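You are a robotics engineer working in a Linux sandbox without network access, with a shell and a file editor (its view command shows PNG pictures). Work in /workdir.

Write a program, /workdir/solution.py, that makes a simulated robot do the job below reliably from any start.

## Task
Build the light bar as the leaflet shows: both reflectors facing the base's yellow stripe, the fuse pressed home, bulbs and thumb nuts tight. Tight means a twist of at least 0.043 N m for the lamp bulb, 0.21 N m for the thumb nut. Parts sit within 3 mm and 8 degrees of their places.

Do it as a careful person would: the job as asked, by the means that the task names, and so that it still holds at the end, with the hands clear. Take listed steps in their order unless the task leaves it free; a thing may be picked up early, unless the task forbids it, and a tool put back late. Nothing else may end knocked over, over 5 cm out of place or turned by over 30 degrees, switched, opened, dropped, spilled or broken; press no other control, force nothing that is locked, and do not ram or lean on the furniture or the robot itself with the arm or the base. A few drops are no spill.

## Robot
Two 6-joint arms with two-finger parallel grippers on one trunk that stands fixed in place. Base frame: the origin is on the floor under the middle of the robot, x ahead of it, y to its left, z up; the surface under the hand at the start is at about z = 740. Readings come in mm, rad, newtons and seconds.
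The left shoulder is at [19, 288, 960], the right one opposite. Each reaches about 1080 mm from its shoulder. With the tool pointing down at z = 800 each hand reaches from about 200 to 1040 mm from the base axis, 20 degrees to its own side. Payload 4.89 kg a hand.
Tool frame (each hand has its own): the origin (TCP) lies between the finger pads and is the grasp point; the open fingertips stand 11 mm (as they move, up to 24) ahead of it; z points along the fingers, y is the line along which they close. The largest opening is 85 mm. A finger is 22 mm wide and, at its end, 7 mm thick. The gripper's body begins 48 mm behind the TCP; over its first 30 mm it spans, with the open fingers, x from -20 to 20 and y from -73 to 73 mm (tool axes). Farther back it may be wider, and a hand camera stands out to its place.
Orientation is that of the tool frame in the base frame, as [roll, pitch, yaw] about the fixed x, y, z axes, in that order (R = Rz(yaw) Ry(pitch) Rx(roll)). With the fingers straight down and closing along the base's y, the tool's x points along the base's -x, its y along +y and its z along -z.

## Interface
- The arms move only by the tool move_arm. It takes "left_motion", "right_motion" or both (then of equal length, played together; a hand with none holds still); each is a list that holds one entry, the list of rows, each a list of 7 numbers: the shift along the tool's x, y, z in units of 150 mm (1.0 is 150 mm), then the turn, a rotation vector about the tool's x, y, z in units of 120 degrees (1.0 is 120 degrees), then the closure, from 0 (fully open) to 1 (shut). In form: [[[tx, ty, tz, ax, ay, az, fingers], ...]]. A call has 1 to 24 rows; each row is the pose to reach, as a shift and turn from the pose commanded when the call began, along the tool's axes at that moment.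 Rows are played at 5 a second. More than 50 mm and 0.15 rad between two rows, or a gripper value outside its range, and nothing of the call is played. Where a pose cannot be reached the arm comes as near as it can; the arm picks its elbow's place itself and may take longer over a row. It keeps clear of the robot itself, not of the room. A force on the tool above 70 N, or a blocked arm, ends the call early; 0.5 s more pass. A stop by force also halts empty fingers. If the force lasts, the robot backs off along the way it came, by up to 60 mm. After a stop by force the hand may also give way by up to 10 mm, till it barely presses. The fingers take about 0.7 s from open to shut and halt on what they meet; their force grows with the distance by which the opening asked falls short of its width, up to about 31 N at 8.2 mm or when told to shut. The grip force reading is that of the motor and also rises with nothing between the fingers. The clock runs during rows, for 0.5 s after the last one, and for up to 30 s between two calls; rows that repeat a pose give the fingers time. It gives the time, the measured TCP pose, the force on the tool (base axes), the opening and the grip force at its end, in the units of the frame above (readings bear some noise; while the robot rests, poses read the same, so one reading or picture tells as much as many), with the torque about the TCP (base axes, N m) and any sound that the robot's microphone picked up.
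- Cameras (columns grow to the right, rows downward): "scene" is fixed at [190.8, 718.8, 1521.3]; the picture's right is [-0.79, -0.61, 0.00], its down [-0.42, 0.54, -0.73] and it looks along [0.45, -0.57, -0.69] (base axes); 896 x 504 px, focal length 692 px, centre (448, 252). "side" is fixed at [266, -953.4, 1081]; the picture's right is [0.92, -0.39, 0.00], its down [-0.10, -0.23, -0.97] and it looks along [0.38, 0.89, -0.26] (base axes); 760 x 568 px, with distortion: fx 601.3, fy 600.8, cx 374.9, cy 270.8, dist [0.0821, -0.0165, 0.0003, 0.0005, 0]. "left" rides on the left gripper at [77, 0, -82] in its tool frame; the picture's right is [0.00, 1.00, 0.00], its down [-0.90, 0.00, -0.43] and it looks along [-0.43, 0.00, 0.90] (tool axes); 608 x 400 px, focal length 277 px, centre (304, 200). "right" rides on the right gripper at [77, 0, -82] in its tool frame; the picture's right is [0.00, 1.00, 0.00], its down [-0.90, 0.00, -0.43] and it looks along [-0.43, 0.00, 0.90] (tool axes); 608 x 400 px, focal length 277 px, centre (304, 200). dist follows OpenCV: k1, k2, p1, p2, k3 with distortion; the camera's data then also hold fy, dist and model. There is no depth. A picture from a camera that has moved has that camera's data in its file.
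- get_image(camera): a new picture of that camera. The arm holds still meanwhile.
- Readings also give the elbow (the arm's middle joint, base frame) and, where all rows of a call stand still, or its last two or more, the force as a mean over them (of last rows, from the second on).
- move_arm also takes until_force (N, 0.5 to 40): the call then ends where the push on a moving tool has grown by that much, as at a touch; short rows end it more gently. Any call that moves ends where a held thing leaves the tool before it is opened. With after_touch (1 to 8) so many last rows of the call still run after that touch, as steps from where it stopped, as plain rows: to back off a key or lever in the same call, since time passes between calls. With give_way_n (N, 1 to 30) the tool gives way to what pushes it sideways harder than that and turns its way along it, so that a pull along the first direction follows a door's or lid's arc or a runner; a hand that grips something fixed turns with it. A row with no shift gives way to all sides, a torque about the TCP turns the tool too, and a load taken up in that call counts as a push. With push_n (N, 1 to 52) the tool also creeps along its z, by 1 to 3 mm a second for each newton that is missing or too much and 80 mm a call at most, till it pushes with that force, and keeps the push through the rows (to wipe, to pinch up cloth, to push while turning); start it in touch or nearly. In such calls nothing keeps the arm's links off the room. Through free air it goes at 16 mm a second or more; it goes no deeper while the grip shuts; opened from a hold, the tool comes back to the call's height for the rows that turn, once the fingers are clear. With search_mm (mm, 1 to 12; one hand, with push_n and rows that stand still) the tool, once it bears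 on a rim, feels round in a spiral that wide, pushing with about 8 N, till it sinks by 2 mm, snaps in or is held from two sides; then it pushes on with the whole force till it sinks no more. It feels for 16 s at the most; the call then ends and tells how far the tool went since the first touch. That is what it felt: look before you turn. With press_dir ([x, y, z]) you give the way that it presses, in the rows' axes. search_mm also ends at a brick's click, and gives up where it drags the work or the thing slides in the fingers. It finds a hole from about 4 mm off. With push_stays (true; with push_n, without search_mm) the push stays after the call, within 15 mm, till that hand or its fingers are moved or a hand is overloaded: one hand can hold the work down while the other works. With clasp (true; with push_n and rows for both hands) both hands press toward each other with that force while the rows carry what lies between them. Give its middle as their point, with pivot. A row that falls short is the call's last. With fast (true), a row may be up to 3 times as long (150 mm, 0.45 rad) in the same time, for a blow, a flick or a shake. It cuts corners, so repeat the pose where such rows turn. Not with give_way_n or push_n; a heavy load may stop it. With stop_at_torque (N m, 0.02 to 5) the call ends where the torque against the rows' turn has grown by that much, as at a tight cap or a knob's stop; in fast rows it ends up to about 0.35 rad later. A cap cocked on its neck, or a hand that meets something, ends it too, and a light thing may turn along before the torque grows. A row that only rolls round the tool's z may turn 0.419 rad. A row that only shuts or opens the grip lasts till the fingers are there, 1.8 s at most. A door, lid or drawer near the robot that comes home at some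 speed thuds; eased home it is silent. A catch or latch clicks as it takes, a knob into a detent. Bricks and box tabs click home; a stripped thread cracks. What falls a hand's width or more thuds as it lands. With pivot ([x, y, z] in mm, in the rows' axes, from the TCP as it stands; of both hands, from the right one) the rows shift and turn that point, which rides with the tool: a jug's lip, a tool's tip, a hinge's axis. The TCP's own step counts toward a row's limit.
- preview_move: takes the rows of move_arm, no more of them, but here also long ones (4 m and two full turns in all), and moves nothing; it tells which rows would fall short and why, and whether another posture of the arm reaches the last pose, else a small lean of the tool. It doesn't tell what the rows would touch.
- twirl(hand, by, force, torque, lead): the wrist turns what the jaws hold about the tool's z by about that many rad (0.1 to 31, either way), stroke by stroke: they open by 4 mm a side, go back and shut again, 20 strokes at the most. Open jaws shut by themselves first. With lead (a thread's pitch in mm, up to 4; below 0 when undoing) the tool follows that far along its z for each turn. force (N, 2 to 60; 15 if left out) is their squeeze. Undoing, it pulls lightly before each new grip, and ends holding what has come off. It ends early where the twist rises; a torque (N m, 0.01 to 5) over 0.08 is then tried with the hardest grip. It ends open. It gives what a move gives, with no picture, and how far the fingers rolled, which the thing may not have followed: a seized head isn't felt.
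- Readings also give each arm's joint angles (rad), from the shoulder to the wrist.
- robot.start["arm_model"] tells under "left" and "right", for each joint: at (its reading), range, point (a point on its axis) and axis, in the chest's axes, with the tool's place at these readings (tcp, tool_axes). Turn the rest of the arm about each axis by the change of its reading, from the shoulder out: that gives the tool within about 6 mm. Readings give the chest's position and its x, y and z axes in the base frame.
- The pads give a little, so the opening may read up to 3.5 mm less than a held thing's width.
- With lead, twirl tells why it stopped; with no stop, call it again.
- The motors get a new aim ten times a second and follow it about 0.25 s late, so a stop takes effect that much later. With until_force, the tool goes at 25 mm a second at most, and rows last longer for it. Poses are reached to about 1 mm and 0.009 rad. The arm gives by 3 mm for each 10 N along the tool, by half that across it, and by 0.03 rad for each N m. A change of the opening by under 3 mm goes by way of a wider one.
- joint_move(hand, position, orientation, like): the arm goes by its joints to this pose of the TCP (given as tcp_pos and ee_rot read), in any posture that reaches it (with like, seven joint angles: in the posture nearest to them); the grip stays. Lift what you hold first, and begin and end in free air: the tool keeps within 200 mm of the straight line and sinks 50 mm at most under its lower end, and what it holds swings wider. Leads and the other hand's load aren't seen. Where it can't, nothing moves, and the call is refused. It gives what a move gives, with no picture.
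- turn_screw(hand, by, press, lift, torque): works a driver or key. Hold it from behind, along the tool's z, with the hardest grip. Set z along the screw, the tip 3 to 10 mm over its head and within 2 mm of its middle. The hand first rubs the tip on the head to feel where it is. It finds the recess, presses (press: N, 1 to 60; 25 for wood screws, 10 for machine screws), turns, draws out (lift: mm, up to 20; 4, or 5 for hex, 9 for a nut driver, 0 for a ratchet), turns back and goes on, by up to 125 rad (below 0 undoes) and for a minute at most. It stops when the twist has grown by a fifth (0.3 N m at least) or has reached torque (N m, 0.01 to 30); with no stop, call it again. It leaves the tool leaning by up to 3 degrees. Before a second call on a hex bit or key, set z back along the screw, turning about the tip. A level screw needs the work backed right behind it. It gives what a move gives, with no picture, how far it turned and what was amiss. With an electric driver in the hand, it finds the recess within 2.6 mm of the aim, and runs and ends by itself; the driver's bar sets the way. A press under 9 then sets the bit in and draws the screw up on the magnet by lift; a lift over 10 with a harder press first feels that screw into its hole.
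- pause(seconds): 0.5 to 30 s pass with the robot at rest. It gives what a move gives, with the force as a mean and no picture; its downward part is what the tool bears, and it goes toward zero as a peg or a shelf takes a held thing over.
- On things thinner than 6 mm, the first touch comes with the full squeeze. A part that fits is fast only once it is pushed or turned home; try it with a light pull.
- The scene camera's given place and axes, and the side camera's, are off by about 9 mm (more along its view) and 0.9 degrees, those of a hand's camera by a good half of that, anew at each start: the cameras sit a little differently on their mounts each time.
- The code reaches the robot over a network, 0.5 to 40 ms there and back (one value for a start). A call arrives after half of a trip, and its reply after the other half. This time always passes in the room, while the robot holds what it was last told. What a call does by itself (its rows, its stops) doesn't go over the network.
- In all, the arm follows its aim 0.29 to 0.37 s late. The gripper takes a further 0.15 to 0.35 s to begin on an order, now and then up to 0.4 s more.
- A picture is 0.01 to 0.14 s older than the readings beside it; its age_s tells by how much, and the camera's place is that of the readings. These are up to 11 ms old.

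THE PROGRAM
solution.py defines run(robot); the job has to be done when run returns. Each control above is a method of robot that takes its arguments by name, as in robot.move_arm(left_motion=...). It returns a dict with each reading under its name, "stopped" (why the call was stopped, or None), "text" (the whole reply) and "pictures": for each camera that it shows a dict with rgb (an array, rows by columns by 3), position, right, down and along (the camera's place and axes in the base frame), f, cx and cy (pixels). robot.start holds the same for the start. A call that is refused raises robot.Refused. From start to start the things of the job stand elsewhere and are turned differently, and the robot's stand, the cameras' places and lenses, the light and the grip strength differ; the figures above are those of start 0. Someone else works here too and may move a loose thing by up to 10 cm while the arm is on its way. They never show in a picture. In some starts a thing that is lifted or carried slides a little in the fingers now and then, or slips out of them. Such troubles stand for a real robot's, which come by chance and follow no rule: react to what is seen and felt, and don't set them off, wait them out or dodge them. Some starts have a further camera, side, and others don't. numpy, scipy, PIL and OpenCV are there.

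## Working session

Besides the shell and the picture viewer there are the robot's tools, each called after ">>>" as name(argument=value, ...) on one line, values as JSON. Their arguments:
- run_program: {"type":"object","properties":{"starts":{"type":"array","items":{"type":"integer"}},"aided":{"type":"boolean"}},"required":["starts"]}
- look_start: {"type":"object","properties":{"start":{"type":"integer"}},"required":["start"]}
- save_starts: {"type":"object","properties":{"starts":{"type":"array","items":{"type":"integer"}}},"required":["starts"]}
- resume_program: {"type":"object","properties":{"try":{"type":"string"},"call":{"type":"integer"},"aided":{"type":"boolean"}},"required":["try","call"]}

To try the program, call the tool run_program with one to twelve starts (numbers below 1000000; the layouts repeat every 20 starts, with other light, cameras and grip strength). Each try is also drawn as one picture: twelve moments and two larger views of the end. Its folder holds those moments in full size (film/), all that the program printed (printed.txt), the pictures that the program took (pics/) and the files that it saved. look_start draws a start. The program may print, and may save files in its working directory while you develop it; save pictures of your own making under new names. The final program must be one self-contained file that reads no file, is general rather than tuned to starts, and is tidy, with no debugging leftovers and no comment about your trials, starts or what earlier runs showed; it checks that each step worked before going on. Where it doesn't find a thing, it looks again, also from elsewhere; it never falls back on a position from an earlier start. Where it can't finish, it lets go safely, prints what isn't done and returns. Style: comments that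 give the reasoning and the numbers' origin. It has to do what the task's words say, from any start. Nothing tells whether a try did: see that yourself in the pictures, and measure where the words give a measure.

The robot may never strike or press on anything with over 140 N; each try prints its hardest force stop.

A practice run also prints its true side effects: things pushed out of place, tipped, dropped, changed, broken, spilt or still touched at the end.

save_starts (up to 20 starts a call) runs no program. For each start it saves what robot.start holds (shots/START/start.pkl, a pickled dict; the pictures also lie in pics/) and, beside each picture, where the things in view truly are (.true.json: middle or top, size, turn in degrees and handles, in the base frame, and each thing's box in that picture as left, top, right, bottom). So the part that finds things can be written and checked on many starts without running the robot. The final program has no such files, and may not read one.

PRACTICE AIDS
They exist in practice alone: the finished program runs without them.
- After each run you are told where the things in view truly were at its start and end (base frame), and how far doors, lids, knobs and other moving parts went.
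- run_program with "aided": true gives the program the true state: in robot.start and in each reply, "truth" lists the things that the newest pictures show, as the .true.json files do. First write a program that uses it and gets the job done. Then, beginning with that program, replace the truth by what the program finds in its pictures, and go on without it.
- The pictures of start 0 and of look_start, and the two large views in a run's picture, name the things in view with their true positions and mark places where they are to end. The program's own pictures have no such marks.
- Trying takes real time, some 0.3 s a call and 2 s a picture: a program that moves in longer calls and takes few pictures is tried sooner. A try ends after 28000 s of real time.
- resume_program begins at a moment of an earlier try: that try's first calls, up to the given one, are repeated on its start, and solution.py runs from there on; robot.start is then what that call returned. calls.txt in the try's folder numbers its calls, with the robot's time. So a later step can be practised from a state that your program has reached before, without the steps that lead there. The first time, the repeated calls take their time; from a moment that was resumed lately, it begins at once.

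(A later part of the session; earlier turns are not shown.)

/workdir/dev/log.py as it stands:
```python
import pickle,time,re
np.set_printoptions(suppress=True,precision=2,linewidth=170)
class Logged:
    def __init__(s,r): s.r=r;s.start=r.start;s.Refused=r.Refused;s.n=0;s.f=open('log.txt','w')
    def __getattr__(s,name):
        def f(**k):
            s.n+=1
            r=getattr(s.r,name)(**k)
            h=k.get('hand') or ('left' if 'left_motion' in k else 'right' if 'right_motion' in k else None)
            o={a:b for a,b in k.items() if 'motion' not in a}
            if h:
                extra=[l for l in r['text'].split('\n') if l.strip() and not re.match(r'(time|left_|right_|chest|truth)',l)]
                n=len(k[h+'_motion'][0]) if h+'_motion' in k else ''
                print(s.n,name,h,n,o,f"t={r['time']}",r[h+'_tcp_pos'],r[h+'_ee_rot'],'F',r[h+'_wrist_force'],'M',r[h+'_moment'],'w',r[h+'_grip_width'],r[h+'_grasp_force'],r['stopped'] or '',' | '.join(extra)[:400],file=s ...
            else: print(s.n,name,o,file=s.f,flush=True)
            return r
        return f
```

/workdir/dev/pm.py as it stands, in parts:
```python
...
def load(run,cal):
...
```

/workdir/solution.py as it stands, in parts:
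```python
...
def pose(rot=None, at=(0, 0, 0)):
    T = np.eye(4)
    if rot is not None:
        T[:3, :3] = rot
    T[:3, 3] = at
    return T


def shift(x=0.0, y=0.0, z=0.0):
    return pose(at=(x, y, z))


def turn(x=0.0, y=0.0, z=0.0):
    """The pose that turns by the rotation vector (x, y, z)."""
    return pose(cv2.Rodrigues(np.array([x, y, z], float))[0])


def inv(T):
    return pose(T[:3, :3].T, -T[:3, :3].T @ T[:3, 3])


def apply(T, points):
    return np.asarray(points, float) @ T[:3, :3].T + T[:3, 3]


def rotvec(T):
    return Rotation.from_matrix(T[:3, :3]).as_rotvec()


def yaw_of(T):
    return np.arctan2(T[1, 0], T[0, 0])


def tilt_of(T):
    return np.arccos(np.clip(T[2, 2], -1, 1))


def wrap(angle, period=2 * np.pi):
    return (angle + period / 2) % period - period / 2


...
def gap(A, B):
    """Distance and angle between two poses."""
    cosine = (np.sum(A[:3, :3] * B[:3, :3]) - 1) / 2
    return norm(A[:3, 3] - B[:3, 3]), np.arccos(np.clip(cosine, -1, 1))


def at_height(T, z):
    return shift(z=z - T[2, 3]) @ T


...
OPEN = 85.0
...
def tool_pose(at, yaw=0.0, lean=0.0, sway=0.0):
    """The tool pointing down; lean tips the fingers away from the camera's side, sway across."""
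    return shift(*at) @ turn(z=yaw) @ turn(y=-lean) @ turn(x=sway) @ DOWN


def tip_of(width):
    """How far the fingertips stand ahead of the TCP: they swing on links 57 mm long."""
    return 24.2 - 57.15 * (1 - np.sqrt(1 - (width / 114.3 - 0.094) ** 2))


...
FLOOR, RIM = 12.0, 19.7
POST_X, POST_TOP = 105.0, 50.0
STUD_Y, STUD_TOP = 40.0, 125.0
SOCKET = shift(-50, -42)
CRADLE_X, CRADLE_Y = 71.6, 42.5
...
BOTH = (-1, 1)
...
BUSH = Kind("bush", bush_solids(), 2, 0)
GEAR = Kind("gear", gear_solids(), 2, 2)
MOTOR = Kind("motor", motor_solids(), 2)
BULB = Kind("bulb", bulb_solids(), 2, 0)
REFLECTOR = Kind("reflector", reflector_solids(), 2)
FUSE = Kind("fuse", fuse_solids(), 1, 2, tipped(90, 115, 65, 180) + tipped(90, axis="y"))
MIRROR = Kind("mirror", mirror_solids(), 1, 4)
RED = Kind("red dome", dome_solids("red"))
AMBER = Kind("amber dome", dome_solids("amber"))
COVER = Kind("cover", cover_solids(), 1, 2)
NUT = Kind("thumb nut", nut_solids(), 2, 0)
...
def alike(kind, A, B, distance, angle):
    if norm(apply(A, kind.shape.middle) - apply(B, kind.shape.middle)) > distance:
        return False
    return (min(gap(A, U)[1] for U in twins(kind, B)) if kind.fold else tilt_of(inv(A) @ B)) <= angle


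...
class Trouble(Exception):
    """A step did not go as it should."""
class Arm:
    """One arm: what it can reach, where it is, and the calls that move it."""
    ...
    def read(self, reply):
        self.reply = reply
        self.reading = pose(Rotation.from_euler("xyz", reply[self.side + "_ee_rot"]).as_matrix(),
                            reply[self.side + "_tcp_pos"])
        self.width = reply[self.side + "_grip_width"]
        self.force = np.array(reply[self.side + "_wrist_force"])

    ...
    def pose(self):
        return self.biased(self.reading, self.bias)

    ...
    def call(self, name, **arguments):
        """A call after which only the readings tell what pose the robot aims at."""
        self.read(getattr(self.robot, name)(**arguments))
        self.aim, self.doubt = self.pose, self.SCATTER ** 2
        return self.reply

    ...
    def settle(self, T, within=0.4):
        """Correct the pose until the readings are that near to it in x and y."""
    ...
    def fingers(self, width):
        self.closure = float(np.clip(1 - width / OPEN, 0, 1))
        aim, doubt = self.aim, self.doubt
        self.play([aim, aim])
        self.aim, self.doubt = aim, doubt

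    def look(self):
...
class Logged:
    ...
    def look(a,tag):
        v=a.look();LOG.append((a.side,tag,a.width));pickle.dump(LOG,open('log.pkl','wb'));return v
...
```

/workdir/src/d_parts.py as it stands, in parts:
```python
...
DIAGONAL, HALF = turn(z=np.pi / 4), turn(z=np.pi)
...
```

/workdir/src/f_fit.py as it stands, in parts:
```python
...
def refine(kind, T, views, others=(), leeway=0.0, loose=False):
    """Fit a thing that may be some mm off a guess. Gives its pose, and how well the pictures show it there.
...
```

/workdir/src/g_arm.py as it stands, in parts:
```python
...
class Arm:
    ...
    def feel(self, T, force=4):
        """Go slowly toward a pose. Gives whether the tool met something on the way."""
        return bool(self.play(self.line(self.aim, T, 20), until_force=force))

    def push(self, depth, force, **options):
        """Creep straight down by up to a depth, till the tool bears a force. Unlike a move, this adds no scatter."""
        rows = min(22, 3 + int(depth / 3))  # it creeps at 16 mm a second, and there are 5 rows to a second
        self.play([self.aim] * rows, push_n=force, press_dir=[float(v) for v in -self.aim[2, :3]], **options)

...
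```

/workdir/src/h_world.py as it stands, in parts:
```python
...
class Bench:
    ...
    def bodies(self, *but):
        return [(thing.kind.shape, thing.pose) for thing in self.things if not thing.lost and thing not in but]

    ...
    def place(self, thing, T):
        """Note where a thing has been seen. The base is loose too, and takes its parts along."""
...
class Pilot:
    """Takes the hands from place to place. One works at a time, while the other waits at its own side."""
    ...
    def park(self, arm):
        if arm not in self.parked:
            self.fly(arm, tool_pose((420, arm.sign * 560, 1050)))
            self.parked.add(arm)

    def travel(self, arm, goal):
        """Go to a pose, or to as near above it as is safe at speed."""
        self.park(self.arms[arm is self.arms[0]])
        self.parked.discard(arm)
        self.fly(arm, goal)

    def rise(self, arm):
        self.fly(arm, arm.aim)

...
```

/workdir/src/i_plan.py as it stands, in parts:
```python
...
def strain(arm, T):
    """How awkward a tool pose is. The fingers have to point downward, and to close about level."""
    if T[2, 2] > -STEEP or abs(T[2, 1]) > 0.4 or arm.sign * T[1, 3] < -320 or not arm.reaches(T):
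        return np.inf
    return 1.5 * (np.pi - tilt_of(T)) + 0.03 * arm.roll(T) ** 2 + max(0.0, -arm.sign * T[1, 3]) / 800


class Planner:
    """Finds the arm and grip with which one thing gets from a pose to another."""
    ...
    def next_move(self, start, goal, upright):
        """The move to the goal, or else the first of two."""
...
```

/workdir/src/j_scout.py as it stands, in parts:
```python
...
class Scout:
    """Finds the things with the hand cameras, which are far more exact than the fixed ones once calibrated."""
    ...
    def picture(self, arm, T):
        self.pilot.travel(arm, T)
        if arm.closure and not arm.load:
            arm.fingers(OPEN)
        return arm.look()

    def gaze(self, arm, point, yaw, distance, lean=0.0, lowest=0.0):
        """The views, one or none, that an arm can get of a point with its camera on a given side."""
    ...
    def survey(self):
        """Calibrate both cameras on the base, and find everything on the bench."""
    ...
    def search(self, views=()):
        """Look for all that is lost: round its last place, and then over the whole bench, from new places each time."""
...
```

```bash
cd /workdir && cat > src/k_fitter.py <<'EOF'
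# ---------------------------------------------------------------------------
# The assembly
# ---------------------------------------------------------------------------

# A seat is a part's pose on the base. Its gates are the heights above it at which the part enters a close fit.
Seat = namedtuple("Seat", "kind pose gates")


def on_posts(kind, z, *tops):
    return [Seat(kind, shift(side * POST_X, 0, z), [top - z for top in (*tops, POST_TOP)]) for side in BOTH]


STEPS = [  # in the leaflet's order
    on_posts(BUSH, FLOOR),
    on_posts(GEAR, FLOOR + 10),
    [Seat(MOTOR, shift(side * CRADLE_X, CRADLE_Y - 18.5, 19.5), [5]) for side in BOTH],
    on_posts(BULB, 37),
    on_posts(REFLECTOR, FLOOR + 20, 85),
    [Seat(FUSE, SOCKET @ shift(z=FLOOR), [10])],
    [Seat(MIRROR, DIAGONAL @ shift(z=FLOOR), [12])],
    [Seat(RED, HALF @ shift(96.5, 0, FLOOR), [10])],
    [Seat(AMBER, shift(96.5, 0, FLOOR), [10])],
    [Seat(COVER, shift(z=22), [87, 18])],
    [Seat(NUT, shift(0, side * STUD_Y, 110), [15]) for side in BOTH],
]
Thread = namedtuple("Thread", "length lead torque")
THREADS = {BULB: Thread(7, 3.0, 0.07), NUT: Thread(15, 1.5, 0.3)}


class Fitter:
    def __init__(self, robot):
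        self.robot, self.bench = robot, Bench()
        self.pilot = Pilot(robot, self.bench)
        self.scout = Scout(self.pilot)

    # Taking

    def sight(self, thing, view, leeway=6.0, loose=False):
        """Measure a thing anew in one picture. Gives whether it is still about where it was."""
        T, merit = refine(thing.kind, thing.pose, [view], self.bench.bodies(thing), leeway, loose)
        note("sight", thing.kind.name, (T - thing.pose)[:3, 3], np.degrees(rotvec(T @ inv(thing.pose))), round(merit, 2))
        if merit > LIKELY:
            self.bench.place(thing, T)
        return merit > LIKELY

    def approach(self, thing, goal):
        """Bring a hand over a thing, and plan its move from what that hand's camera sees."""
        upright = thing.kind in THREADS
        move = Planner(self.pilot, thing).next_move(thing.pose, goal, upright)
        for _ in range(4):
            tool = move.start @ move.grip
            if not self.sight(thing, self.scout.picture(move.arm, shift(z=50) @ tool)):
                thing.lost = True
                raise Trouble(f"the {thing.kind.name} is not where it was")
            seen, move = move, Planner(self.pilot, thing).next_move(thing.pose, goal, upright)
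            if move.arm is seen.arm:
                break
        note("move", move.arm.side, round(move.cost, 2), move.pinch.width, np.degrees(np.pi - tilt_of(move.start @ move.grip)).round(), move.goal[:3, 3])
        return move

    def take(self, thing, move):
        arm, pinch, tool = move.arm, move.pinch, move.start @ move.grip
        arm.fingers(pinch.width + pinch.play)
        self.pilot.travel(arm, tool)
        if arm.feel(tool) and gap(arm.pose, tool)[0] > 2.5:
            thing.lost = True
            raise Trouble(f"the fingers met something on their way to the {thing.kind.name}")
        arm.settle(tool, 0.8)
        arm.fingers(0)
        note("gripped", arm.width, pinch.width)
        if abs(arm.width - pinch.width) > 4:
            thing.lost = True
            raise Trouble(f"the fingers missed the {thing.kind.name}")
        arm.load, arm.in_hand = thing, inv(arm.pose) @ move.start
        arm.in_hand[1, 3] -= apply(arm.in_hand, pinch.point)[1]  # the pads have centred it

    # Carrying

    def check_hold(self, move):
        arm, thing = move.arm, move.arm.load
        thing.pose = arm.pose @ arm.in_hand
        if arm.width < move.pinch.width - 5:
            arm.load, thing.lost = None, True
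            raise Trouble(f"the {thing.kind.name} slipped out of the fingers")

    def measure(self, move, leeway):
        """One picture tells both how the part lies in the hand and where the base is."""
        arm, thing = move.arm, move.arm.load
        view = arm.look()
        self.check_hold(move)
        if self.sight(thing, view, leeway, True):
            arm.in_hand = inv(view.tool) @ thing.pose
        return view

    def let_go(self, move):
        arm, thing = move.arm, move.arm.load
        thing.pose = arm.pose @ arm.in_hand
        arm.fingers(move.pinch.width + move.pinch.play)
        arm.load = None
        return self.scout.picture(arm, shift(z=45) @ arm.aim)

    def set_down(self, thing, move):
        arm = move.arm
        self.pilot.travel(arm, move.goal @ inv(arm.in_hand))
        self.measure(move, 5)
        arm.feel(shift(z=-3) @ move.goal @ inv(arm.in_hand), 2.5)
        self.check_hold(move)
        thing.lost = not self.sight(thing, self.let_go(move))

    # Fitting

    def target(self, seat):
        """Where a seat is now. A reflector goes by the pins of its gear."""
        T = self.bench.base.pose @ seat.pose
        if seat.kind is REFLECTOR:
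            gear = min((part.pose for part in self.bench.parts if part.kind is GEAR), key=lambda U: gap(T, U)[0])
            T = shift(*(gear - T)[:2, 3] / 2) @ T @ turn(z=wrap(yaw_of(gear) - yaw_of(T), np.pi))
        return T

    def seat_pose(self, arm, seat):
        """The tool's pose with the held part on its seat, turned no more than needed."""
        T, part = self.target(seat), arm.pose @ arm.in_hand
        spin = yaw_of(inv(T) @ part)
        if seat.kind.fold:
            spin -= wrap(spin, 2 * np.pi / seat.kind.fold)
        return T @ turn(z=spin) @ inv(arm.in_hand)

    def insert(self, thing, move, seat):
        arm, base = move.arm, self.bench.base

        def height():
            return arm.pose[2, 3] - self.seat_pose(arm, seat)[2, 3]

        self.pilot.travel(arm, move.goal @ inv(arm.in_hand))
        self.sight(base, self.measure(move, 5))
        arm.move(at_height(self.seat_pose(arm, seat), arm.aim[2, 3]))
        for gate in seat.gates:
            if arm.feel(shift(z=gate + 3) @ self.seat_pose(arm, seat)):
                note("early touch", height())
            self.sight(base, self.measure(move, 0), 0)
            arm.settle(shift(z=gate + 3) @ self.seat_pose(arm, seat))
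        note("before push", (arm.pose - self.seat_pose(arm, seat))[:3, 3])
        arm.push(height(), 4)
        note("pushed", (arm.pose - self.seat_pose(arm, seat))[:3, 3], arm.force)
        rest = THREADS[seat.kind].length if seat.kind in THREADS else 8 * (seat.kind is FUSE)
        if height() > rest + 1.5:
            arm.push(0, 6, search_mm=3)
            note("searched", (arm.pose - self.seat_pose(arm, seat))[:3, 3], arm.force, arm.reply["stopped"])
        note("picture", arm.look() and None)
        if seat.kind in THREADS:
            self.screw(arm, THREADS[seat.kind])
        view = self.let_go(move)
        self.sight(base, view)
        thing.pose = at_height(thing.pose, self.target(seat)[2, 3])
        self.sight(thing, view, 4, True)
        note("SEATED", seat.kind.name, (inv(self.target(seat)) @ thing.pose)[:3, 3], np.degrees(rotvec(inv(self.target(seat)) @ thing.pose)))
        thing.seated = True
        if seat.kind is FUSE:
            self.press(arm, thing)

    def screw(self, arm, thread):
        for _ in range(4):
            reply = arm.call("twirl", hand=arm.side, by=25, force=12, torque=thread.torque, lead=thread.lead)
            note("twirl", reply["stopped"], arm.pose[:3, 3])
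            if reply["stopped"]:
                return

    def press(self, arm, fuse):
        top = apply(fuse.pose, [0, 0, 29.2 + tip_of(0)])
        tool = min((tool_pose(top, yaw_of(fuse.pose) + yaw) for yaw in (0, np.pi)), key=lambda T: strain(arm, T))
        tool = tool_pose(top, yaw_of(self.bench.base.pose))
        arm.fingers(0)
        self.pilot.travel(arm, tool)
        arm.feel(shift(z=12) @ tool)
        for force in (4, 10, 20, 30, 40, 4):
            arm.push(15, force)
            note("press", force, (arm.pose - tool)[:3, 3], arm.force, arm.reply["text"][-150:])
        self.sight(fuse, self.scout.picture(arm, shift(z=45) @ arm.aim), 3, True)

    def fit(self, thing, seat):
        for _ in range(6):
            note("=====", thing.kind.name)
            try:
                if thing.lost:
                    self.scout.search()
                if thing.lost:
                    return
                if thing.kind.shape.radius > 80:
                    move = Planner(self.pilot, thing).next_move(thing.pose, self.target(seat), False)
                    self.sight(self.bench.base, self.scout.gaze(move.arm, self.target(seat)[:3, 3], 0, 250)[0])
                move = self.approach(thing, self.target(seat))
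                self.take(thing, move)
                if alike(thing.kind, move.goal, self.target(seat), 1, 0.1):
                    return self.insert(thing, move, seat)
                self.set_down(thing, move)
            except Trouble as trouble:
                print(f"Trying again: {trouble}.")
                for arm in self.pilot.arms:
                    if arm not in self.pilot.parked:
                        arm.fingers(OPEN)
                        if arm.load:
                            arm.load.pose, arm.load.lost, arm.load = arm.pose @ arm.in_hand, True, None
                        self.pilot.rise(arm)

    def build(self):
        self.scout.survey()
        for seats in STEPS:
            things = [part for part in self.bench.parts if part.kind is seats[0].kind]
            for seat, thing in zip(sorted(seats, key=lambda seat: self.target(seat)[1, 3]), sorted(things, key=lambda thing: thing.pose[1, 3])):
                if not thing.seated:
                    note(checkpoint(self))
                    self.fit(thing, seat)
        note(checkpoint(self))
        for arm in self.pilot.arms:
            self.pilot.park(arm)


def run(robot):
    Fitter(robot).build()
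EOF
cat >> dev/log.py <<'EOF'
_LOG=None;_VIEWS=[]
def note(*a):
    if a!=(None,): print('##',*a,file=_LOG.f,flush=True)
def checkpoint(F):
    b=F.bench
    pickle.dump(dict(things=[{k:v for k,v in vars(t).items() if k!='kind'} for t in b.things],outline=b.outline,arms=[dict(m=vars(a.mounting),bias=a.bias,closure=a.closure,parked=a in F.pilot.parked) for a in F.pilot.arms]),open(f'ck{_LOG.n}.pkl','wb'))
    note('checkpoint',_LOG.n)
_look=Arm.look
def _logged_look(a):
    v=_look(a);b=_F.bench
    _VIEWS.append(dict(side=a.side,width=a.width,offset=a.mounting.offset,slack=a.mounting.slack,bench=a.mounting.bench,call=_LOG.n,load=b.things.index(a.load) if a.load else None,in_hand=a.in_hand,things=[(t.kind.name,t.pose,t.lost,t.seated) for t in b.things]))
    note('view',len(_VIEWS)-1);pickle.dump(_VIEWS,open('views.pkl','wb'));return v
Arm.look=_logged_look
_run=run;_init=Fitter.__init__
def _logged_init(F,robot):
    global _F
    _init(F,robot);_F=F
    if RESUME:
        d=pickle.load(open(RESUME,'rb'));robot.n=int(re.findall(r'ck(\d+)',RESUME)[0]);F.bench.outline=d['outline'];F.scout.survey=lambda:None
        for t,x in zip(F.bench.things,d['things']): vars(t).update(x)
        for a,x in zip(F.pilot.arms,d['arms']):
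            vars(a.mounting).update(x['m']);a.bias=x['bias'];a.closure=x['closure'];a.aim=a.pose
            if x['parked']: F.pilot.parked.add(a)
Fitter.__init__=_logged_init
_print=print
def print(*a,**k):
    _print(*a,**k)
    if 'file' not in k: note('PRINT',*a)
def run(robot):
    global _LOG
    _LOG=Logged(robot);t0=time.time();_run(_LOG);print('real',round(time.time()-t0),'cpu',round(time.process_time()))
EOF
cat > dev/build.py <<'EOF'
# build.py            -> dev build with logging
# build.py RUN CALL   -> dev build that resumes from a checkpoint
# build.py final      -> the finished program
import glob,sys,re
s=''.join(open(f).read() for f in sorted(glob.glob('/workdir/src/[a-z]_*.py')))
a=[x for x in sys.argv[1:] if not x.endswith('.py')]
if a==['final']: s=re.sub(r'^ *note\(.*\n','',s,flags=re.M)
else:
    s+='\n\nRESUME='+repr(f'/workdir/runs/{a[0]}/ck{a[1]}.pkl' if a else None)+'\n'+open('/workdir/dev/log.py').read()
    for f in sys.argv[1:]:
        if f.endswith('.py'): s+='\n\n'+open('/workdir/dev/'+f).read()
open('/workdir/solution.py','w').write(s.rstrip()+'\n');compile(s,'solution.py','exec');print(s.count('\n'),'lines')
EOF
sed -i "s/not re.match(r'(time|left_|right_|chest|truth)',l)/not re.match(r'(time|left_|right_|chest|truth|stopped|left joints|right joints)',l)/" dev/log.py
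python dev/build.py
```

```text
1676 lines
```

>>> run_program(starts=[0], aided=true)

```text
start 0: the program ran to its end; ended at 1692 s after 769 calls; force stops 0; side effects: none; picture: runs/009_start0/film.png
truly, at the start (base frame, mm): light bar base middle [719.0, -56.0, 802.0], turned -91.0 degrees; thrust bush middle [573.0, -63.0, 745.0], turned -31.0 degrees; gear wheel middle [591.0, 219.0, 749.0], turned -32.0 degrees; worm motor middle [505.0, 258.0, 749.0], turned -35.0 degrees; lamp reflector middle [729.0, 476.0, 770.0], turned -170.0 degrees; lens dome middle [784.0, 327.0, 794.0], turned -107.0 degrees; thrust bush middle [534.0, -193.0, 745.0], turned -47.0 degrees; gear wheel middle [486.0, -427.0, 749.0], turned -94.0 degrees; worm motor middle [483.0, -267.0, 749.0], turned 59.0 degrees; lamp reflector middle [602.0, -477.0, 770.0], turned -89.0 degrees; lens dome middle [783.0, -358.0, 794.0], turned -42.0 degrees; diamond mirror middle [714.0, 201.0, 775.0], turned -42.0 degrees; centre cover middle [581.0, -321.0, 790.0], turned -4.0 degrees; lamp bulb middle [637.0, 336.0, 764.0], turned 69.0 degrees; thumb nut middle [578.0, -135.0, 748.0], turned 84.0 degrees; lamp bulb middle [599.0, 285.0, 764.0], turned -101.0 degrees
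truly, at the end (base frame, mm): light bar base middle [718.0, -56.0, 802.0], turned -91.0 degrees; thrust bush middle [720.0, 49.0, 759.0], turned -49.0 degrees; gear wheel middle [720.0, 49.0, 773.0], turned 88.0 degrees; worm motor middle [743.0, 16.0, 769.0], turned -91.0 degrees; lamp reflector middle [723.0, 49.0, 804.0], turned -92.0 degrees; lens dome middle [722.0, 44.0, 816.0], turned 91.0 degrees; thrust bush middle [715.0, -161.0, 759.0], turned -34.0 degrees; gear wheel middle [715.0, -161.0, 773.0], turned 87.0 degrees; worm motor middle [740.0, -128.0, 769.0], turned -91.0 degrees; lamp reflector middle [718.0, -161.0, 804.0], turned -94.0 degrees; lens dome middle [716.0, -151.0, 808.0], turned -91.0 degrees; diamond mirror middle [718.0, -56.0, 789.0], turned -46.0 degrees; centre cover middle [569.0, -259.0, 768.0], turned -112.0 degrees; lamp bulb middle [720.0, 49.0, 801.0], turned 33.0 degrees; thumb nut middle [758.0, -57.0, 859.0], turned 91.0 degrees; lamp bulb middle [716.0, -161.0, 801.0], turned -130.0 degrees
Trying again: the cover is not where it was.
real 3063 cpu 97
```

```bash
cd /workdir; grep "^##" runs/009_start0/log.txt | grep -v "view\|finds" | cut -c1-200
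```

```text
## calibrated left [-1.19  0.94  8.19] [ 4.74 -4.48  0.18] 0.7357348567264806
## calibrated right [-2.2  -1.52 -8.13] [-1.64 -1.88  7.37] 0.7668147667807985
## checkpoint 94
## ===== bush
## sight bush [-0.14  0.08 -0.  ] [0.   0.   1.93] 0.53
## move right 0.01 32.6 0.0 [ 717.02 -160.23  754.  ]
## gripped 32.9 32.6
## sight bush [ 0.02  0.13 -0.  ] [ 0.   -0.    2.47] 0.29
## sight base [ 0.06 -0.1  -0.  ] [ 0.    0.   -0.02] 0.69
## sight bush [-0.08 -0.04 -0.  ] [0.   0.   2.22] 0.29
## sight base [ 0.03  0.14 -0.  ] [0.   0.   0.01] 0.68
## before push [-0.05  0.28 39.15]
## pushed [ 0.05 -0.02 12.55] [ 0.7 -0.3 -0.3]
## searched [-0.95 -0.92 -0.05] [0.3 1.1 1.1] stopped in row 3 (right hand): it sank and bears again, or is held from two sides; the commanded pose is now the measured one
## picture None
## sight base [-0.11 -0.19 -0.  ] [ 0. -0. -0.] 0.7
## sight bush [-0.07 -0.28 -0.  ] [-0.  -0.  -1.2] 0.34
## SEATED bush [ 0.55 -0.37  0.  ] [ -0.23   0.56 -86.87]
## checkpoint 118
## ===== bush
## sight bush [ 0.23 -0.34 -0.  ] [-0.    0.    3.92] 0.47
## move right 0.07 32.6 0.0 [721.88  49.57 754.  ]
## gripped 32.2 32.6
## sight bush [ 0.02  0.16 -0.  ] [-0.    0.   -4.38] 0.3
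## sight base [-0.14  0.13 -0.  ] [-0.    0.    0.01] 0.69
## sight bush [ 0.   -0.02 -0.  ] [-0.    0.   -0.15] 0.21
## sight base [ 0.22 -0.29 -0.  ] [-0.    0.    0.01] 0.67
## before push [-0.09  0.05 38.25]
## pushed [ 0.11  0.45 13.15] [ 0.   0.  -0.7]
## searched [-0.59 -0.65 -0.55] [-0.1  0.6  0.2] stopped in row 3 (right hand): it sank and bears again, or is held from two sides; the commanded pose is now the measured one
## picture None
## sight base [-0.03  0.26 -0.  ] [-0.    0.   -0.01] 0.68
## sight bush [-0.1   0.13 -0.  ] [-0.   -0.   -0.69] 0.27
## SEATED bush [ 0.58 -0.32 -0.  ] [ 0.63  0.33 85.29]
## checkpoint 145
## ===== gear
## sight gear [ 0.41 -0.   -0.  ] [ 0.   -0.    0.28] 0.57
## move right 0.11 55 0.0 [ 717.04 -160.28  764.  ]
## gripped 56.1 55
## sight gear [-0.13  0.02 -0.  ] [-0.    0.   -0.25] 0.6
## sight base [ 0.15 -0.28 -0.  ] [ 0.  0. -0.] 0.66
## sight gear [ 0.    0.04 -0.  ] [-0.    0.    0.01] 0.61
## sight base [-0.08  0.05  0.  ] [0. 0. 0.] 0.65
## before push [-0.32  0.19 29.23]
## pushed [-0.22 -0.11  9.63] [ 0.  -0.1 -0.3]
## searched [ 0.18 -1.41  0.53] [-1.1  0.9  0.2] stopped in row 3 (right hand): it sank and bears again, or is held from two sides; the commanded pose is now the measured one
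## picture None
## sight base [-0.   -0.19 -0.  ] [ 0.    0.   -0.02] 0.68
## sight gear [-0.12 -0.06 -0.  ] [-0.   -0.    0.12] 0.6
## SEATED gear [ 0.93  0.03 -0.  ] [-0.05  0.25  0.15]
## checkpoint 169
## ===== gear
## sight gear [ 0.26 -0.07 -0.  ] [ 0.    0.   -0.18] 0.57
## move left 0.31 55 0.0 [722.01  49.25 764.  ]
## gripped 56.0 55
## sight gear [ 0.04  0.04 -0.  ] [-0.   -0.    0.02] 0.58
## sight base [-1.12  0.28 -0.  ] [-0.    0.   -0.02] 0.72
## sight gear [ 0.   -0.01 -0.  ] [-0. -0.  0.] 0.59
## sight base [ 0.16 -0.12  0.  ] [ 0.   -0.    0.03] 0.7
## before push [-0.11 -0.02 28.94]
## pushed [ 0.29 -0.02  8.44] [-0.5 -0.4 -0.1]
## searched [ 0.39 -0.12  0.54] [-0.5  0.1  1.7] stopped in row 3 (left hand): it sank and bears again, or is held from two sides; the commanded pose is now the measured one
## picture None
## sight base [-0.03  0.31 -0.  ] [0.   0.   0.05] 0.73
## sight gear [-0.1 -0.1  0. ] [-0.   -0.   -0.05] 0.59
## SEATED gear [0.28 0.62 0.  ] [ -0.51  -0.19 179.83]
## checkpoint 194
## ===== motor
## sight motor [ 0.14 -0.22 -0.  ] [0.   0.   0.28] 0.66
## move right 1.74 24 30.0 [ 740.92 -127.27  759.5 ]
## gripped 24.4 24
## sight motor [-0.17  0.14 -0.  ] [-0.    0.   -0.04] 0.6
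## sight base [ 0.85  0.01 -0.  ] [ 0.   -0.    0.05] 0.73
## sight motor [-0.06 -0.04 -0.  ] [0.   0.   0.15] 0.57
## sight base [ 0.13  0.09 -0.  ] [ 0.   -0.   -0.04] 0.71
## before push [ 0.33 -0.33  8.45]
## pushed [-0.07  0.37  2.15] [-2.9 -1.5 -1. ]
## searched [-1.47 -0.23  0.35] [0.3 1.6 0.6] stopped in row 3 (right hand): it sank and bears again, or is held from two sides; the commanded pose is now the measured one
## picture None
## sight base [-0.1   0.02 -0.  ] [0.   0.   0.03] 0.74
## sight motor [ 0.15  0.09 -0.  ] [-0.    0.   -0.01] 0.53
## SEATED motor [ 0.36 -0.23 -0.  ] [1.67 0.15 0.12]
## checkpoint 229
## ===== motor
## sight motor [ 0.13 -0.37 -0.  ] [0.   0.   0.01] 0.62
## move left 2.17 30 10.0 [745.    15.83 759.5 ]
## gripped 29.8 30
## sight motor [-0.95 -1.41 -3.08] [-2.46  3.27 -0.9 ] 0.48
## sight base [-1.1  -0.14  0.  ] [0.   0.   0.06] 0.65
## sight motor [0.01 0.07 0.  ] [ 0.   -0.    0.14] 0.48
## sight base [-0.06 -0.15 -0.  ] [-0.  0. -0.] 0.64
## before push [0.12 0.31 8.26]
## pushed [0.22 0.31 0.96] [-1.6  0.   2.2]
## picture None
## sight base [-0.05  0.49 -0.  ] [-0.   -0.   -0.01] 0.64
## sight motor [ 0.09  2.23 -0.  ] [ 0.   0.  -0.3] 0.46
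## SEATED motor [-1.53  0.25 -0.  ] [-0.05 -0.23 -0.07]
## checkpoint 258
## ===== bulb
## sight bulb [-0.   -0.05 -0.  ] [ 0.   -0.    0.81] 0.66
## move left 0.2 19 0.0 [ 715.99 -159.91  777.  ]
## gripped 18.8 19
## sight bulb [ 1.21 -0.8  -1.71] [-0.92 -1.41  1.69] 0.38
## sight base [ 0.06 -0.09 -0.  ] [ 0.    0.   -0.04] 0.61
## sight bulb [-0.04 -0.13 -0.  ] [-0.   0.  -0.8] 0.34
## sight base [ 0.24 -0.36 -0.  ] [ 0.  0. -0.] 0.63
## before push [ 0.    0.3  15.85]
## pushed [ 0.6  -0.5   5.25] [ 2.3 -2.9 -0.2]
## picture None
## twirl the twist at the wrist rose to the torque asked for [ 716.33 -160.54  827.01]
## sight base [-0.33  0.09 -0.  ] [ 0.    0.   -0.09] 0.64
## sight bulb [-1.03  0.8  -0.  ] [-0.   -0.    0.18] 0.59
## SEATED bulb [ 0.12 -0.1  -0.  ] [-0.21 -0.24 57.66]
## checkpoint 283
## ===== bulb
## sight bulb [ 0.08 -0.01 -0.  ] [ 0.   -0.   -2.15] 0.64
## move left 0.0 19 0.0 [720.64  49.68 777.  ]
## gripped 19.0 19
## sight bulb [ 0.29 -0.24 -0.  ] [-0.   -0.   -2.22] 0.38
## sight base [-0.13  0.05  0.  ] [-0.    0.    0.02] 0.66
## sight bulb [ 0.02  0.02 -0.  ] [-0.   -0.    1.93] 0.32
## sight base [-0.09 -0.05  0.  ] [ 0.    0.   -0.01] 0.66
## before push [ 0.11  0.17 15.31]
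## pushed [-0.09  0.17  5.31] [-1.9 -0.3  6.8]
## picture None
## twirl the twist at the wrist rose to the torque asked for [720.2   49.95 825.87]
## sight base [-0.17  0.27 -0.  ] [-0.    0.    0.15] 0.67
## sight bulb [-1.01  0.61 -0.  ] [-0.    0.   -3.01] 0.63
## SEATED bulb [-0.1   0.19 -0.  ] [ 0.3  -0.15 54.29]
## checkpoint 312
## ===== reflector
## sight reflector [ 0.21 -0.17 -0.  ] [-0.   -0.    0.26] 0.63
## move right 0.01 52 0.0 [ 715.64 -160.47  774.  ]
## gripped 52.0 52
## sight reflector [ 0.13  0.42 -0.  ] [-0.   -0.    0.15] 0.43
## sight base [ 0.97 -0.01 -0.  ] [ 0.   0.  -0.1] 0.71
## sight reflector [-0.22  0.04 -0.  ] [-0.   -0.    0.46] 0.5
## sight base [ 0.1   0.07 -0.  ] [0.   0.   0.01] 0.7
## sight reflector [ 0.1   0.01 -0.  ] [-0.   -0.   -0.27] 0.47
## sight base [-0.06  0.05 -0.  ] [ 0.    0.   -0.02] 0.69
## before push [-0.51  0.19 18.28]
## pushed [-0.41  0.19  3.68] [-0.7  0.2 -0.3]
## searched [ 0.19  0.29 -0.32] [0.2 2.  4.8] None
## picture None
## sight base [ 0.07 -0.27 -0.  ] [0.   0.   0.01] 0.71
## sight reflector [-0.28  0.24 -0.  ] [ 0.   -0.   -0.29] 0.35
## SEATED reflector [ 0.2  -0.11 -0.  ] [ 0.05 -0.89 -2.57]
## checkpoint 357
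## ===== reflector
## sight reflector [ 0.27 -0.43 -0.  ] [-0.  -0.  -0.2] 0.56
## move left 0.09 52 0.0 [721.53  49.64 774.  ]
## gripped 51.9 52
## sight reflector [ 0.08  0.13 -0.  ] [-0.  -0.   0.3] 0.41
## sight base [-1.26  0.14 -0.  ] [0.   0.   0.06] 0.66
## sight reflector [-0.02 -0.07 -0.  ] [-0.   -0.    0.05] 0.46
## sight base [ 0.4   0.06 -0.  ] [-0.    0.    0.01] 0.64
## sight reflector [ 0.02 -0.27 -0.  ] [-0.   -0.   -0.26] 0.49
## sight base [-0.05 -0.11  0.  ] [-0.    0.    0.03] 0.67
## before push [-0.18  0.28 19.19]
## pushed [0.02 0.28 4.29] [ 0.  -1.  -0.4]
## searched [ 1.32 -2.72  0.29] [-2.1  1.4  7.4] None
## picture None
## sight base [-0.17  0.32 -0.  ] [-0.    0.   -0.04] 0.67
## sight reflector [-0.2   0.98 -0.  ] [-0.   -0.    0.56] 0.38
## SEATED reflector [-0.01  0.5  -0.  ] [-0.48  1.87  0.25]
## checkpoint 392
## ===== fuse
## sight fuse [-0.63  0.04 -0.  ] [-0.   -0.   -0.09] 0.51
## move left 2.59 29 40.0 [676.86  -3.9  754.  ]
## gripped 28.6 29
## sight fuse [  4.07  -2.63 -19.95] [-3.47  1.29 -0.15] 0.53
## sight base [ 0.63 -0.22  0.  ] [ 0.    0.   -0.04] 0.61
## sight fuse [ 0.03 -0.24 -0.  ] [-0.   -0.   -0.23] 0.52
## sight base [-0.18  0.02 -0.  ] [ 0.    0.   -0.02] 0.63
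## before push [-0.55  0.04 12.6 ]
## pushed [ 0.35 -0.56  1.3 ] [-0.6  0.1  0.1]
## picture None
## sight base [-0.17  0.08 -0.  ] [-0.    0.    0.03] 0.62
## sight fuse [ 1.19 -0.5  -0.  ] [-0. -0. -4.] 0.0
## SEATED fuse [0.17 0.4  0.  ] [  -0.37    0.06 -179.86]
## press 4 [ 0.41 -0.27 -1.36] [ 1.2 -0.2  0.6] llow a turn about the tool's z of: [1.745, -4.189]
## press 10 [  0.51  -0.17 -18.16] [-2.5  1.1  8.6] turn about the tool's z of: [1.745, -4.189]
## press 20 [  0.61  -0.17 -18.26] [-4.7  2.2 18.7] bout the tool's z of: [1.745, -4.189]
## press 30 [  0.71  -0.17 -18.36] [-8.7  3.7 29.2] out the tool's z of: [1.745, -4.189]
## press 40 [  0.81  -0.17 -18.36] [-10.8   5.8  38.9] out the tool's z of: [1.745, -4.189]
## press 4 [  0.91  -0.17 -18.16] [-0.1 -1.   3.2]  turn about the tool's z of: [1.745, -4.189]
## sight fuse [0.14 0.74 0.  ] [-0.   -0.   -0.09] 0.0
## checkpoint 434
## ===== mirror
## sight mirror [ 0.23  0.11 -0.  ] [-0.   -0.   -0.36] 0.53
## move left 0.38 26 0.0 [718.07 -54.9  754.  ]
## gripped 26.1 26
## sight mirror [ 0.26 -0.25  0.  ] [ 0.    0.   -0.39] 0.6
## sight base [-0.32 -0.22 -0.  ] [-0.    0.    0.03] 0.66
## sight mirror [ 0.27  0.24 -0.  ] [0.   0.   0.45] 0.38
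## sight base [ 0.43 -0.17 -0.  ] [-0.    0.    0.05] 0.63
## before push [ 0.09 -0.46 15.58]
## pushed [-0.01 -0.36  2.38] [ 0.7  0.5 -1. ]
## searched [-1.91  2.54  0.18] [ 4.9 -5.2  6.7] None
## picture None
## sight base [-0.46  0.11 -0.  ] [-0.    0.   -0.02] 0.67
## sight mirror [ 0.05  0.04 -1.5 ] [ 2.38  0.94 -0.54] 0.49
## SEATED mirror [ 0.04 -0.08 -1.5 ] [  0.36  -0.22 179.61]
## checkpoint 467
## ===== red dome
## sight base [ 0.51 -0.11 -0.  ] [ 0.    0.   -0.02] 0.54
## sight red dome [ 0.08 -0.37 -0.  ] [ 0.    0.   -0.03] 0.68
## move left 0.09 10 0.0 [720.27  41.18 754.  ]
## gripped 12.0 10
## sight red dome [ 0.06 -0.34  0.  ] [ 0.   -0.    0.28] 0.59
## sight base [-0.32  0.46 -0.  ] [-0.    0.    0.02] 0.39
## early touch 15.685555759460158
## sight red dome [-0.02 -0.    0.  ] [ 0.    0.   -0.02] 0.55
## sight base [ 0.   -0.29 -0.  ] [ 0.   -0.   -0.03] 0.19
## before push [-0.33 -0.15 12.67]
## pushed [-0.43 -0.35 12.97] [0.2 0.2 1.9]
## searched [ 0.77 -0.45 11.77] [ 0.9 -0.1  3.8] None
## picture None
## sight base [0.11 0.83 0.  ] [-0.    0.   -0.12] 0.37
## sight red dome [-0.38  0.44  0.  ] [-0.   -0.    1.33] 0.27
## SEATED red dome [-1.54 -0.54  0.  ] [-0.26  0.02 -2.69]
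## checkpoint 505
## ===== amber dome
## sight base [ 1.68 -0.78 -0.  ] [-0.   -0.   -0.22] 0.51
## sight amber dome [-0.13 -0.06 -0.  ] [ 0.    0.   -0.06] 0.73
## move right 0.11 10 0.0 [ 717.12 -151.26  754.  ]
## gripped 12.1 10
## sight amber dome [ 0.1  -0.05 -0.  ] [-0.    0.    0.16] 0.62
## sight base [-0.58 -0.46 -0.  ] [0.   0.   0.31] 0.45
## sight amber dome [-0.03 -0.02 -0.  ] [-0.    0.   -0.01] 0.62
## sight base [-0.1   0.01 -0.  ] [-0.    0.   -0.09] 0.42
## before push [ 0.18 -0.18 13.85]
## pushed [-0.62 -0.38  2.85] [ 0.4  1.7 -1.9]
## searched [-2.02  1.42  1.35] [ 2.2  0.8 -0.9] stopped in row 3 (right hand): it sank and bears again, or is held from two sides; the commanded pose is now the measured one
## picture None
## sight base [ 0.07  0.14 -0.  ] [-0.    0.    0.01] 0.45
## sight amber dome [ 0.82  0.19 -0.  ] [0.   0.   0.22] 0.61
## SEATED amber dome [ 0.08  0.09 -0.  ] [ 0.62 -0.83 -0.01]
## checkpoint 536
## ===== cover
## sight base [ 1.31  0.11 -0.  ] [0.   0.   0.09] 0.42
## sight cover [-0.7  -1.65 -0.  ] [-0.    0.   -0.55] 0.02
## PRINT Trying again: the cover is not where it was.
## ===== cover
## checkpoint 710
## ===== thumb nut
## sight thumb nut [ 0.08 -0.2   0.  ] [-0.    0.   -7.19] 0.51
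## move right 0.0 27 0.0 [760.39 -55.84 850.  ]
## gripped 27.7 27
## sight thumb nut [-0.18 -0.02  0.  ] [ 0.    0.   -1.54] 0.44
## sight base [-1.31 -0.02 -0.  ] [0.   0.   0.09] 0.39
## sight thumb nut [-0.04  0.04 -0.  ] [-0.    0.   -2.56] 0.46
## sight base [-0.01 -0.03 -0.  ] [-0.   0.   0.2] 0.44
## before push [ 0.13  0.17 18.44]
## pushed [-0.07 -0.23  6.94] [-2.9 -2.8  5. ]
## picture None
## twirl None [758.69 -56.36 885.  ]
## twirl None [759.69 -55.76 883.3 ]
## twirl the twist at the wrist rose to the torque asked for [759.29 -56.06 883.8 ]
## sight base [ 0.07  0.05 -0.  ] [ 0.    0.   -0.16] 0.35
## sight thumb nut [-0.2   0.11  0.  ] [-0.   0.   1.8] 0.47
## SEATED thumb nut [0.3  0.16 0.  ] [ 0.1  -0.95 94.84]
## checkpoint 742
## ===== thumb nut
## sight thumb nut [-0.29 -0.31  0.  ] [0.  0.  5.5] 0.53
## move right 0.0 27 0.0 [679.16 -54.25 850.  ]
## gripped 27.9 27
## sight thumb nut [-0.    0.04 -0.  ] [-0.    0.   -3.71] 0.41
## sight base [1.03 0.52 0.  ] [-0.    0.   -0.14] 0.39
## sight thumb nut [ 0.03  0.11 -0.  ] [-0.    0.   -0.46] 0.42
## sight base [0.13 0.18 0.  ] [-0.    0.    0.03] 0.39
## before push [ 0.15  0.23 18.18]
## pushed [-0.25  0.03 13.88] [-1.2 -1.3  3.6]
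## picture None
## twirl None [678.99 -54.41 890.21]
## twirl the grip shut on nothing [678.99 -53.61 892.01]
## sight base [ 0.24 -0.9  -0.  ] [ 0.    0.   -0.06] 0.45
## sight thumb nut [ 1.6  -0.61  0.  ] [0.  0.  2.4] 0.38
## SEATED thumb nut [ 0.29 -0.35 -0.  ] [-0.92 -0.94 82.84]
## checkpoint 768
## PRINT real 3063 cpu 97
```

View /workdir/runs/009_start0/film.png

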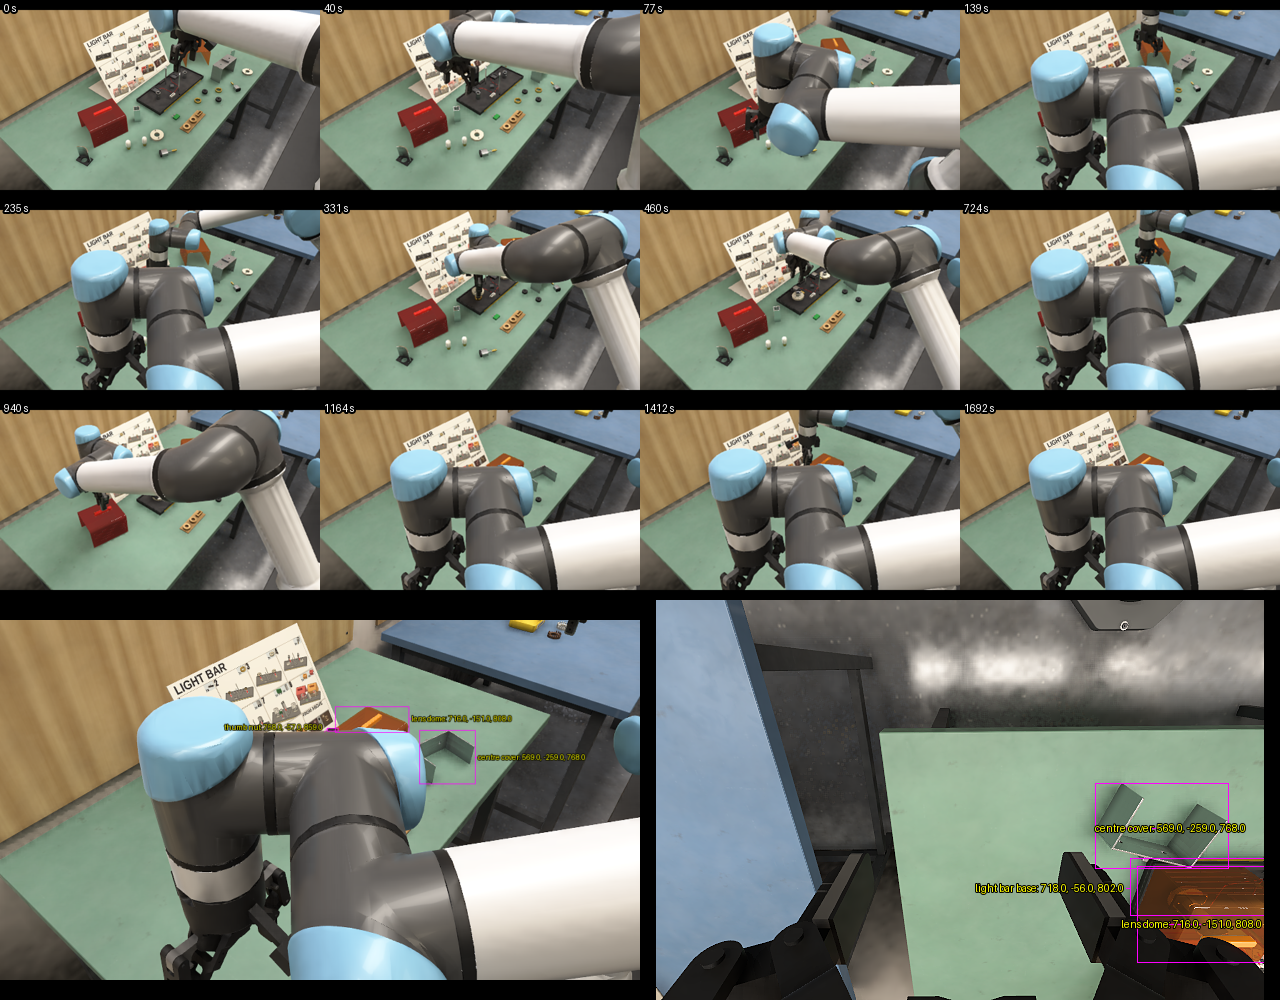

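```bash
cd /workdir/runs/009_start0 && ls -l --time-style=full-iso ck*.pkl | awk '{print $7,$9}' | sort | while read t f; do n=${f#ck}; n=${n%.pkl}; echo $t $n $(grep -E "^($((n-1))|$((n-2))|$((n-3))) move" log.txt | tail -1 | grep -o "t=[0-9.]*"); done; grep -n -A14 "checkpoint 312" log.txt | cut -c1-220;  grep -n -A8 "checkpoint 229" log.txt | cut -c1-220; grep -n -A24 "checkpoint 392" log.txt | cut -c1-220; head -5 calls.txt; ps aux --sort=-%cpu | head -5
```

```text
14:00:56.713856958 94 t=143.2
14:02:29.049317361 118 t=216.3
14:03:37.111479303 145 t=258.1
14:04:50.297402450 169 t=302.7
14:06:24.846552356 194 t=356.6
14:08:03.429145468 229 t=419.6
14:09:01.088698789 258 t=461.8
14:11:17.183757732 283 t=556.2
14:13:27.384712469 312 t=654.1
14:16:04.237679969 357 t=730.5
14:18:45.330783642 392 t=797.9
14:21:25.945365992 434 t=863.3
14:24:38.000320260 467 t=926.1
14:27:28.338934446 505 t=994.1
14:29:56.365795893 536 t=1054.9
14:35:00.767097027 710 t=1312.0
14:43:02.154074072 742 t=1527.8
14:48:31.607607115 768 t=1685.9
524:## checkpoint 312
525-## ===== reflector
526-313 move_arm left 22 {} t=660.6 [418.3, 557.9, 1050.8] [-3.14, -0.003, -3.138] F [0.8, -1.1, 0.1] M [0.0, 0.0, -0.01] w 85.4 0.1  
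527-314 move_arm right 14 {} t=664.2 [605.7, -476.6, 853.8] [3.141, -0.003, -3.126] F [0.4, 0.3, 0.1] M [0.04, 0.0, 0.01] w 85.0 0.0  
528-315 pause {'seconds': 0.5}
529-316 get_image {'camera': 'right'}
530-## view 69
531-## sight reflector [ 0.21 -0.17 -0.  ] [-0.   -0.    0.26] 0.63
532-## move right 0.01 52 0.0 [ 715.64 -160.47  774.  ]
533-317 move_arm right 2 {} t=666.8 [605.6, -476.7, 853.7] [3.141, -0.003, -3.126] F [-0.3, -0.1, 0.0] M [0.01, 0.0, -0.03] w 68.4 0.1  
534-318 move_arm right 6 {} t=668.7 [606.3, -476.1, 832.0] [-3.135, 0.002, -3.135] F [-0.7, 0.1, 0.2] M [0.02, -0.01, 0.0] w 68.4 0.1  
535-319 move_arm right 2 {'until_force': 4} t=670.5 [606.8, -476.9, 803.3] [-3.136, 0.0, -3.126] F [0.0, -0.7, 0.5] M [0.01, -0.01, 0.0] w 68.4 0.1  
536-320 move_arm right 2 {} t=672.8 [606.5, -476.9, 804.0] [3.136, 0.002, -3.126] F [-0.4, -0.7, 0.8] M [-0.09, 0.05, 0.0] w 52.0 30.9  
537-## gripped 52.0 52
538-321 move_arm right 16 {} t=676.8 [724.7, -163.5, 905.0] [3.128, 0.006, 3.129] F [0.1, -0.4, -0.3] M [-0.02, -0.03, -0.01] w 52.0 30.3  
379:## checkpoint 229
380-## ===== motor
381-230 move_arm right 22 {} t=426.0 [439.6, -534.6, 1050.0] [3.142, -0.028, -3.093] F [0.2, -0.1, -0.4] M [-0.01, -0.01, 0.0] w 85.0 0.2  
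382-231 move_arm right 2 {} t=427.1 [418.6, -560.4, 1053.3] [3.14, 0.0, 3.138] F [-1.2, -0.4, 0.5] M [0.0, 0.0, -0.04] w 85.0 0.1  
383-232 move_arm left 16 {} t=431.0 [517.7, 271.0, 825.9] [-3.14, -0.173, 2.529] F [1.3, 0.2, 0.3] M [0.03, -0.02, 0.0] w 84.7 0.1  
384-233 pause {'seconds': 0.5}
385-234 get_image {'camera': 'left'}
386-## view 54
387-## sight motor [ 0.13 -0.37 -0.  ] [0.   0.   0.01] 0.62
652:## checkpoint 392
653-## ===== fuse
654-393 move_arm left 10 {} t=802.1 [569.6, 87.3, 815.8] [3.136, 0.695, 3.089] F [-0.2, -0.2, -0.2] M [0.01, 0.02, -0.01] w 84.8 0.1  
655-394 pause {'seconds': 0.5}
656-395 get_image {'camera': 'left'}
657-## view 81
658-## sight fuse [-0.63  0.04 -0.  ] [-0.   -0.   -0.09] 0.51
659-## move left 2.59 29 40.0 [676.86  -3.9  754.  ]
660-396 move_arm left 2 {} t=805.1 [569.8, 87.1, 815.8] [3.136, 0.693, 3.089] F [0.0, 0.6, -0.5] M [0.03, 0.03, 0.01] w 39.1 0.2  
661-397 move_arm left 6 {} t=807.0 [568.9, 86.6, 786.3] [-3.138, 0.7, 3.103] F [-0.2, 0.1, 0.0] M [0.01, 0.0, -0.03] w 39.1 0.0  
662-398 move_arm left 2 {'until_force': 4} t=808.5 [568.4, 86.2, 765.3] [-3.138, 0.7, 3.103] F [-0.9, 1.1, 0.0] M [0.02, 0.03, 0.01] w 39.1 0.0  
663-399 move_arm left 2 {} t=810.0 [568.3, 86.2, 765.4] [-3.14, 0.7, 3.103] F [0.1, 0.4, 0.6] M [0.02, -0.04, -0.02] w 28.6 30.6  
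664-## gripped 28.6 29
665-400 move_arm left 22 {} t=815.2 [633.5, 18.8, 820.7] [2.487, -0.541, 0.942] F [-0.6, -0.3, 0.6] M [-0.02, 0.03, 0.01] w 28.6 30.7  
666-401 move_arm left 7 {} t=817.3 [654.3, -3.6, 818.0] [3.138, -0.874, -0.017] F [-0.2, -0.4, 1.5] M [0.02, 0.01, 0.03] w 28.6 31.5  
667-402 pause {'seconds': 0.5}
668-403 get_image {'camera': 'left'}
669-## view 82
670-## sight fuse [  4.07  -2.63 -19.95] [-3.47  1.29 -0.15] 0.53
671-## sight base [ 0.63 -0.22  0.  ] [ 0.    0.   -0.04] 0.61
672-404 move_arm left 2 {} t=819.6 [650.5, -4.4, 818.9] [-3.054, -0.887, -0.087] F [0.6, 0.0, 0.3] M [-0.03, 0.0, -0.02] w 28.6 30.9  
673-405 move_arm left 1 {'until_force': 4} t=820.6 [650.8, -5.2, 825.7] [-3.046, -0.892, -0.096] F [-0.6, 0.2, 0.8] M [-0.01, 0.02, -0.01] w 28.6 30.6  
674-406 pause {'seconds': 0.5}
675-407 get_image {'camera': 'left'}
676-## view 83
1 3.7 s move_arm
2 6.2 s move_arm
3 7.2 s pause
4 7.2 s get_image
5 10.7 s move_arm
USER       PID %CPU %MEM    VSZ   RSS TTY      STAT START   TIME COMMAND
root         1  0.3  0.3  65436 13200 ?        S<Ll 12:50   0:28 /process_api --firecracker-init --addr 0.0.0.0:2024 --max-ws-buffer-size 32768 --block-local-connections --log-vsock-port 5002 --control-vsock-port 5001 --listen-vsock-port 2024 --tcp-readiness-only --auth-required
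root      2720  0.1  0.0      0     0 ?        I    14:48   0:00 [kdamond.0]
```

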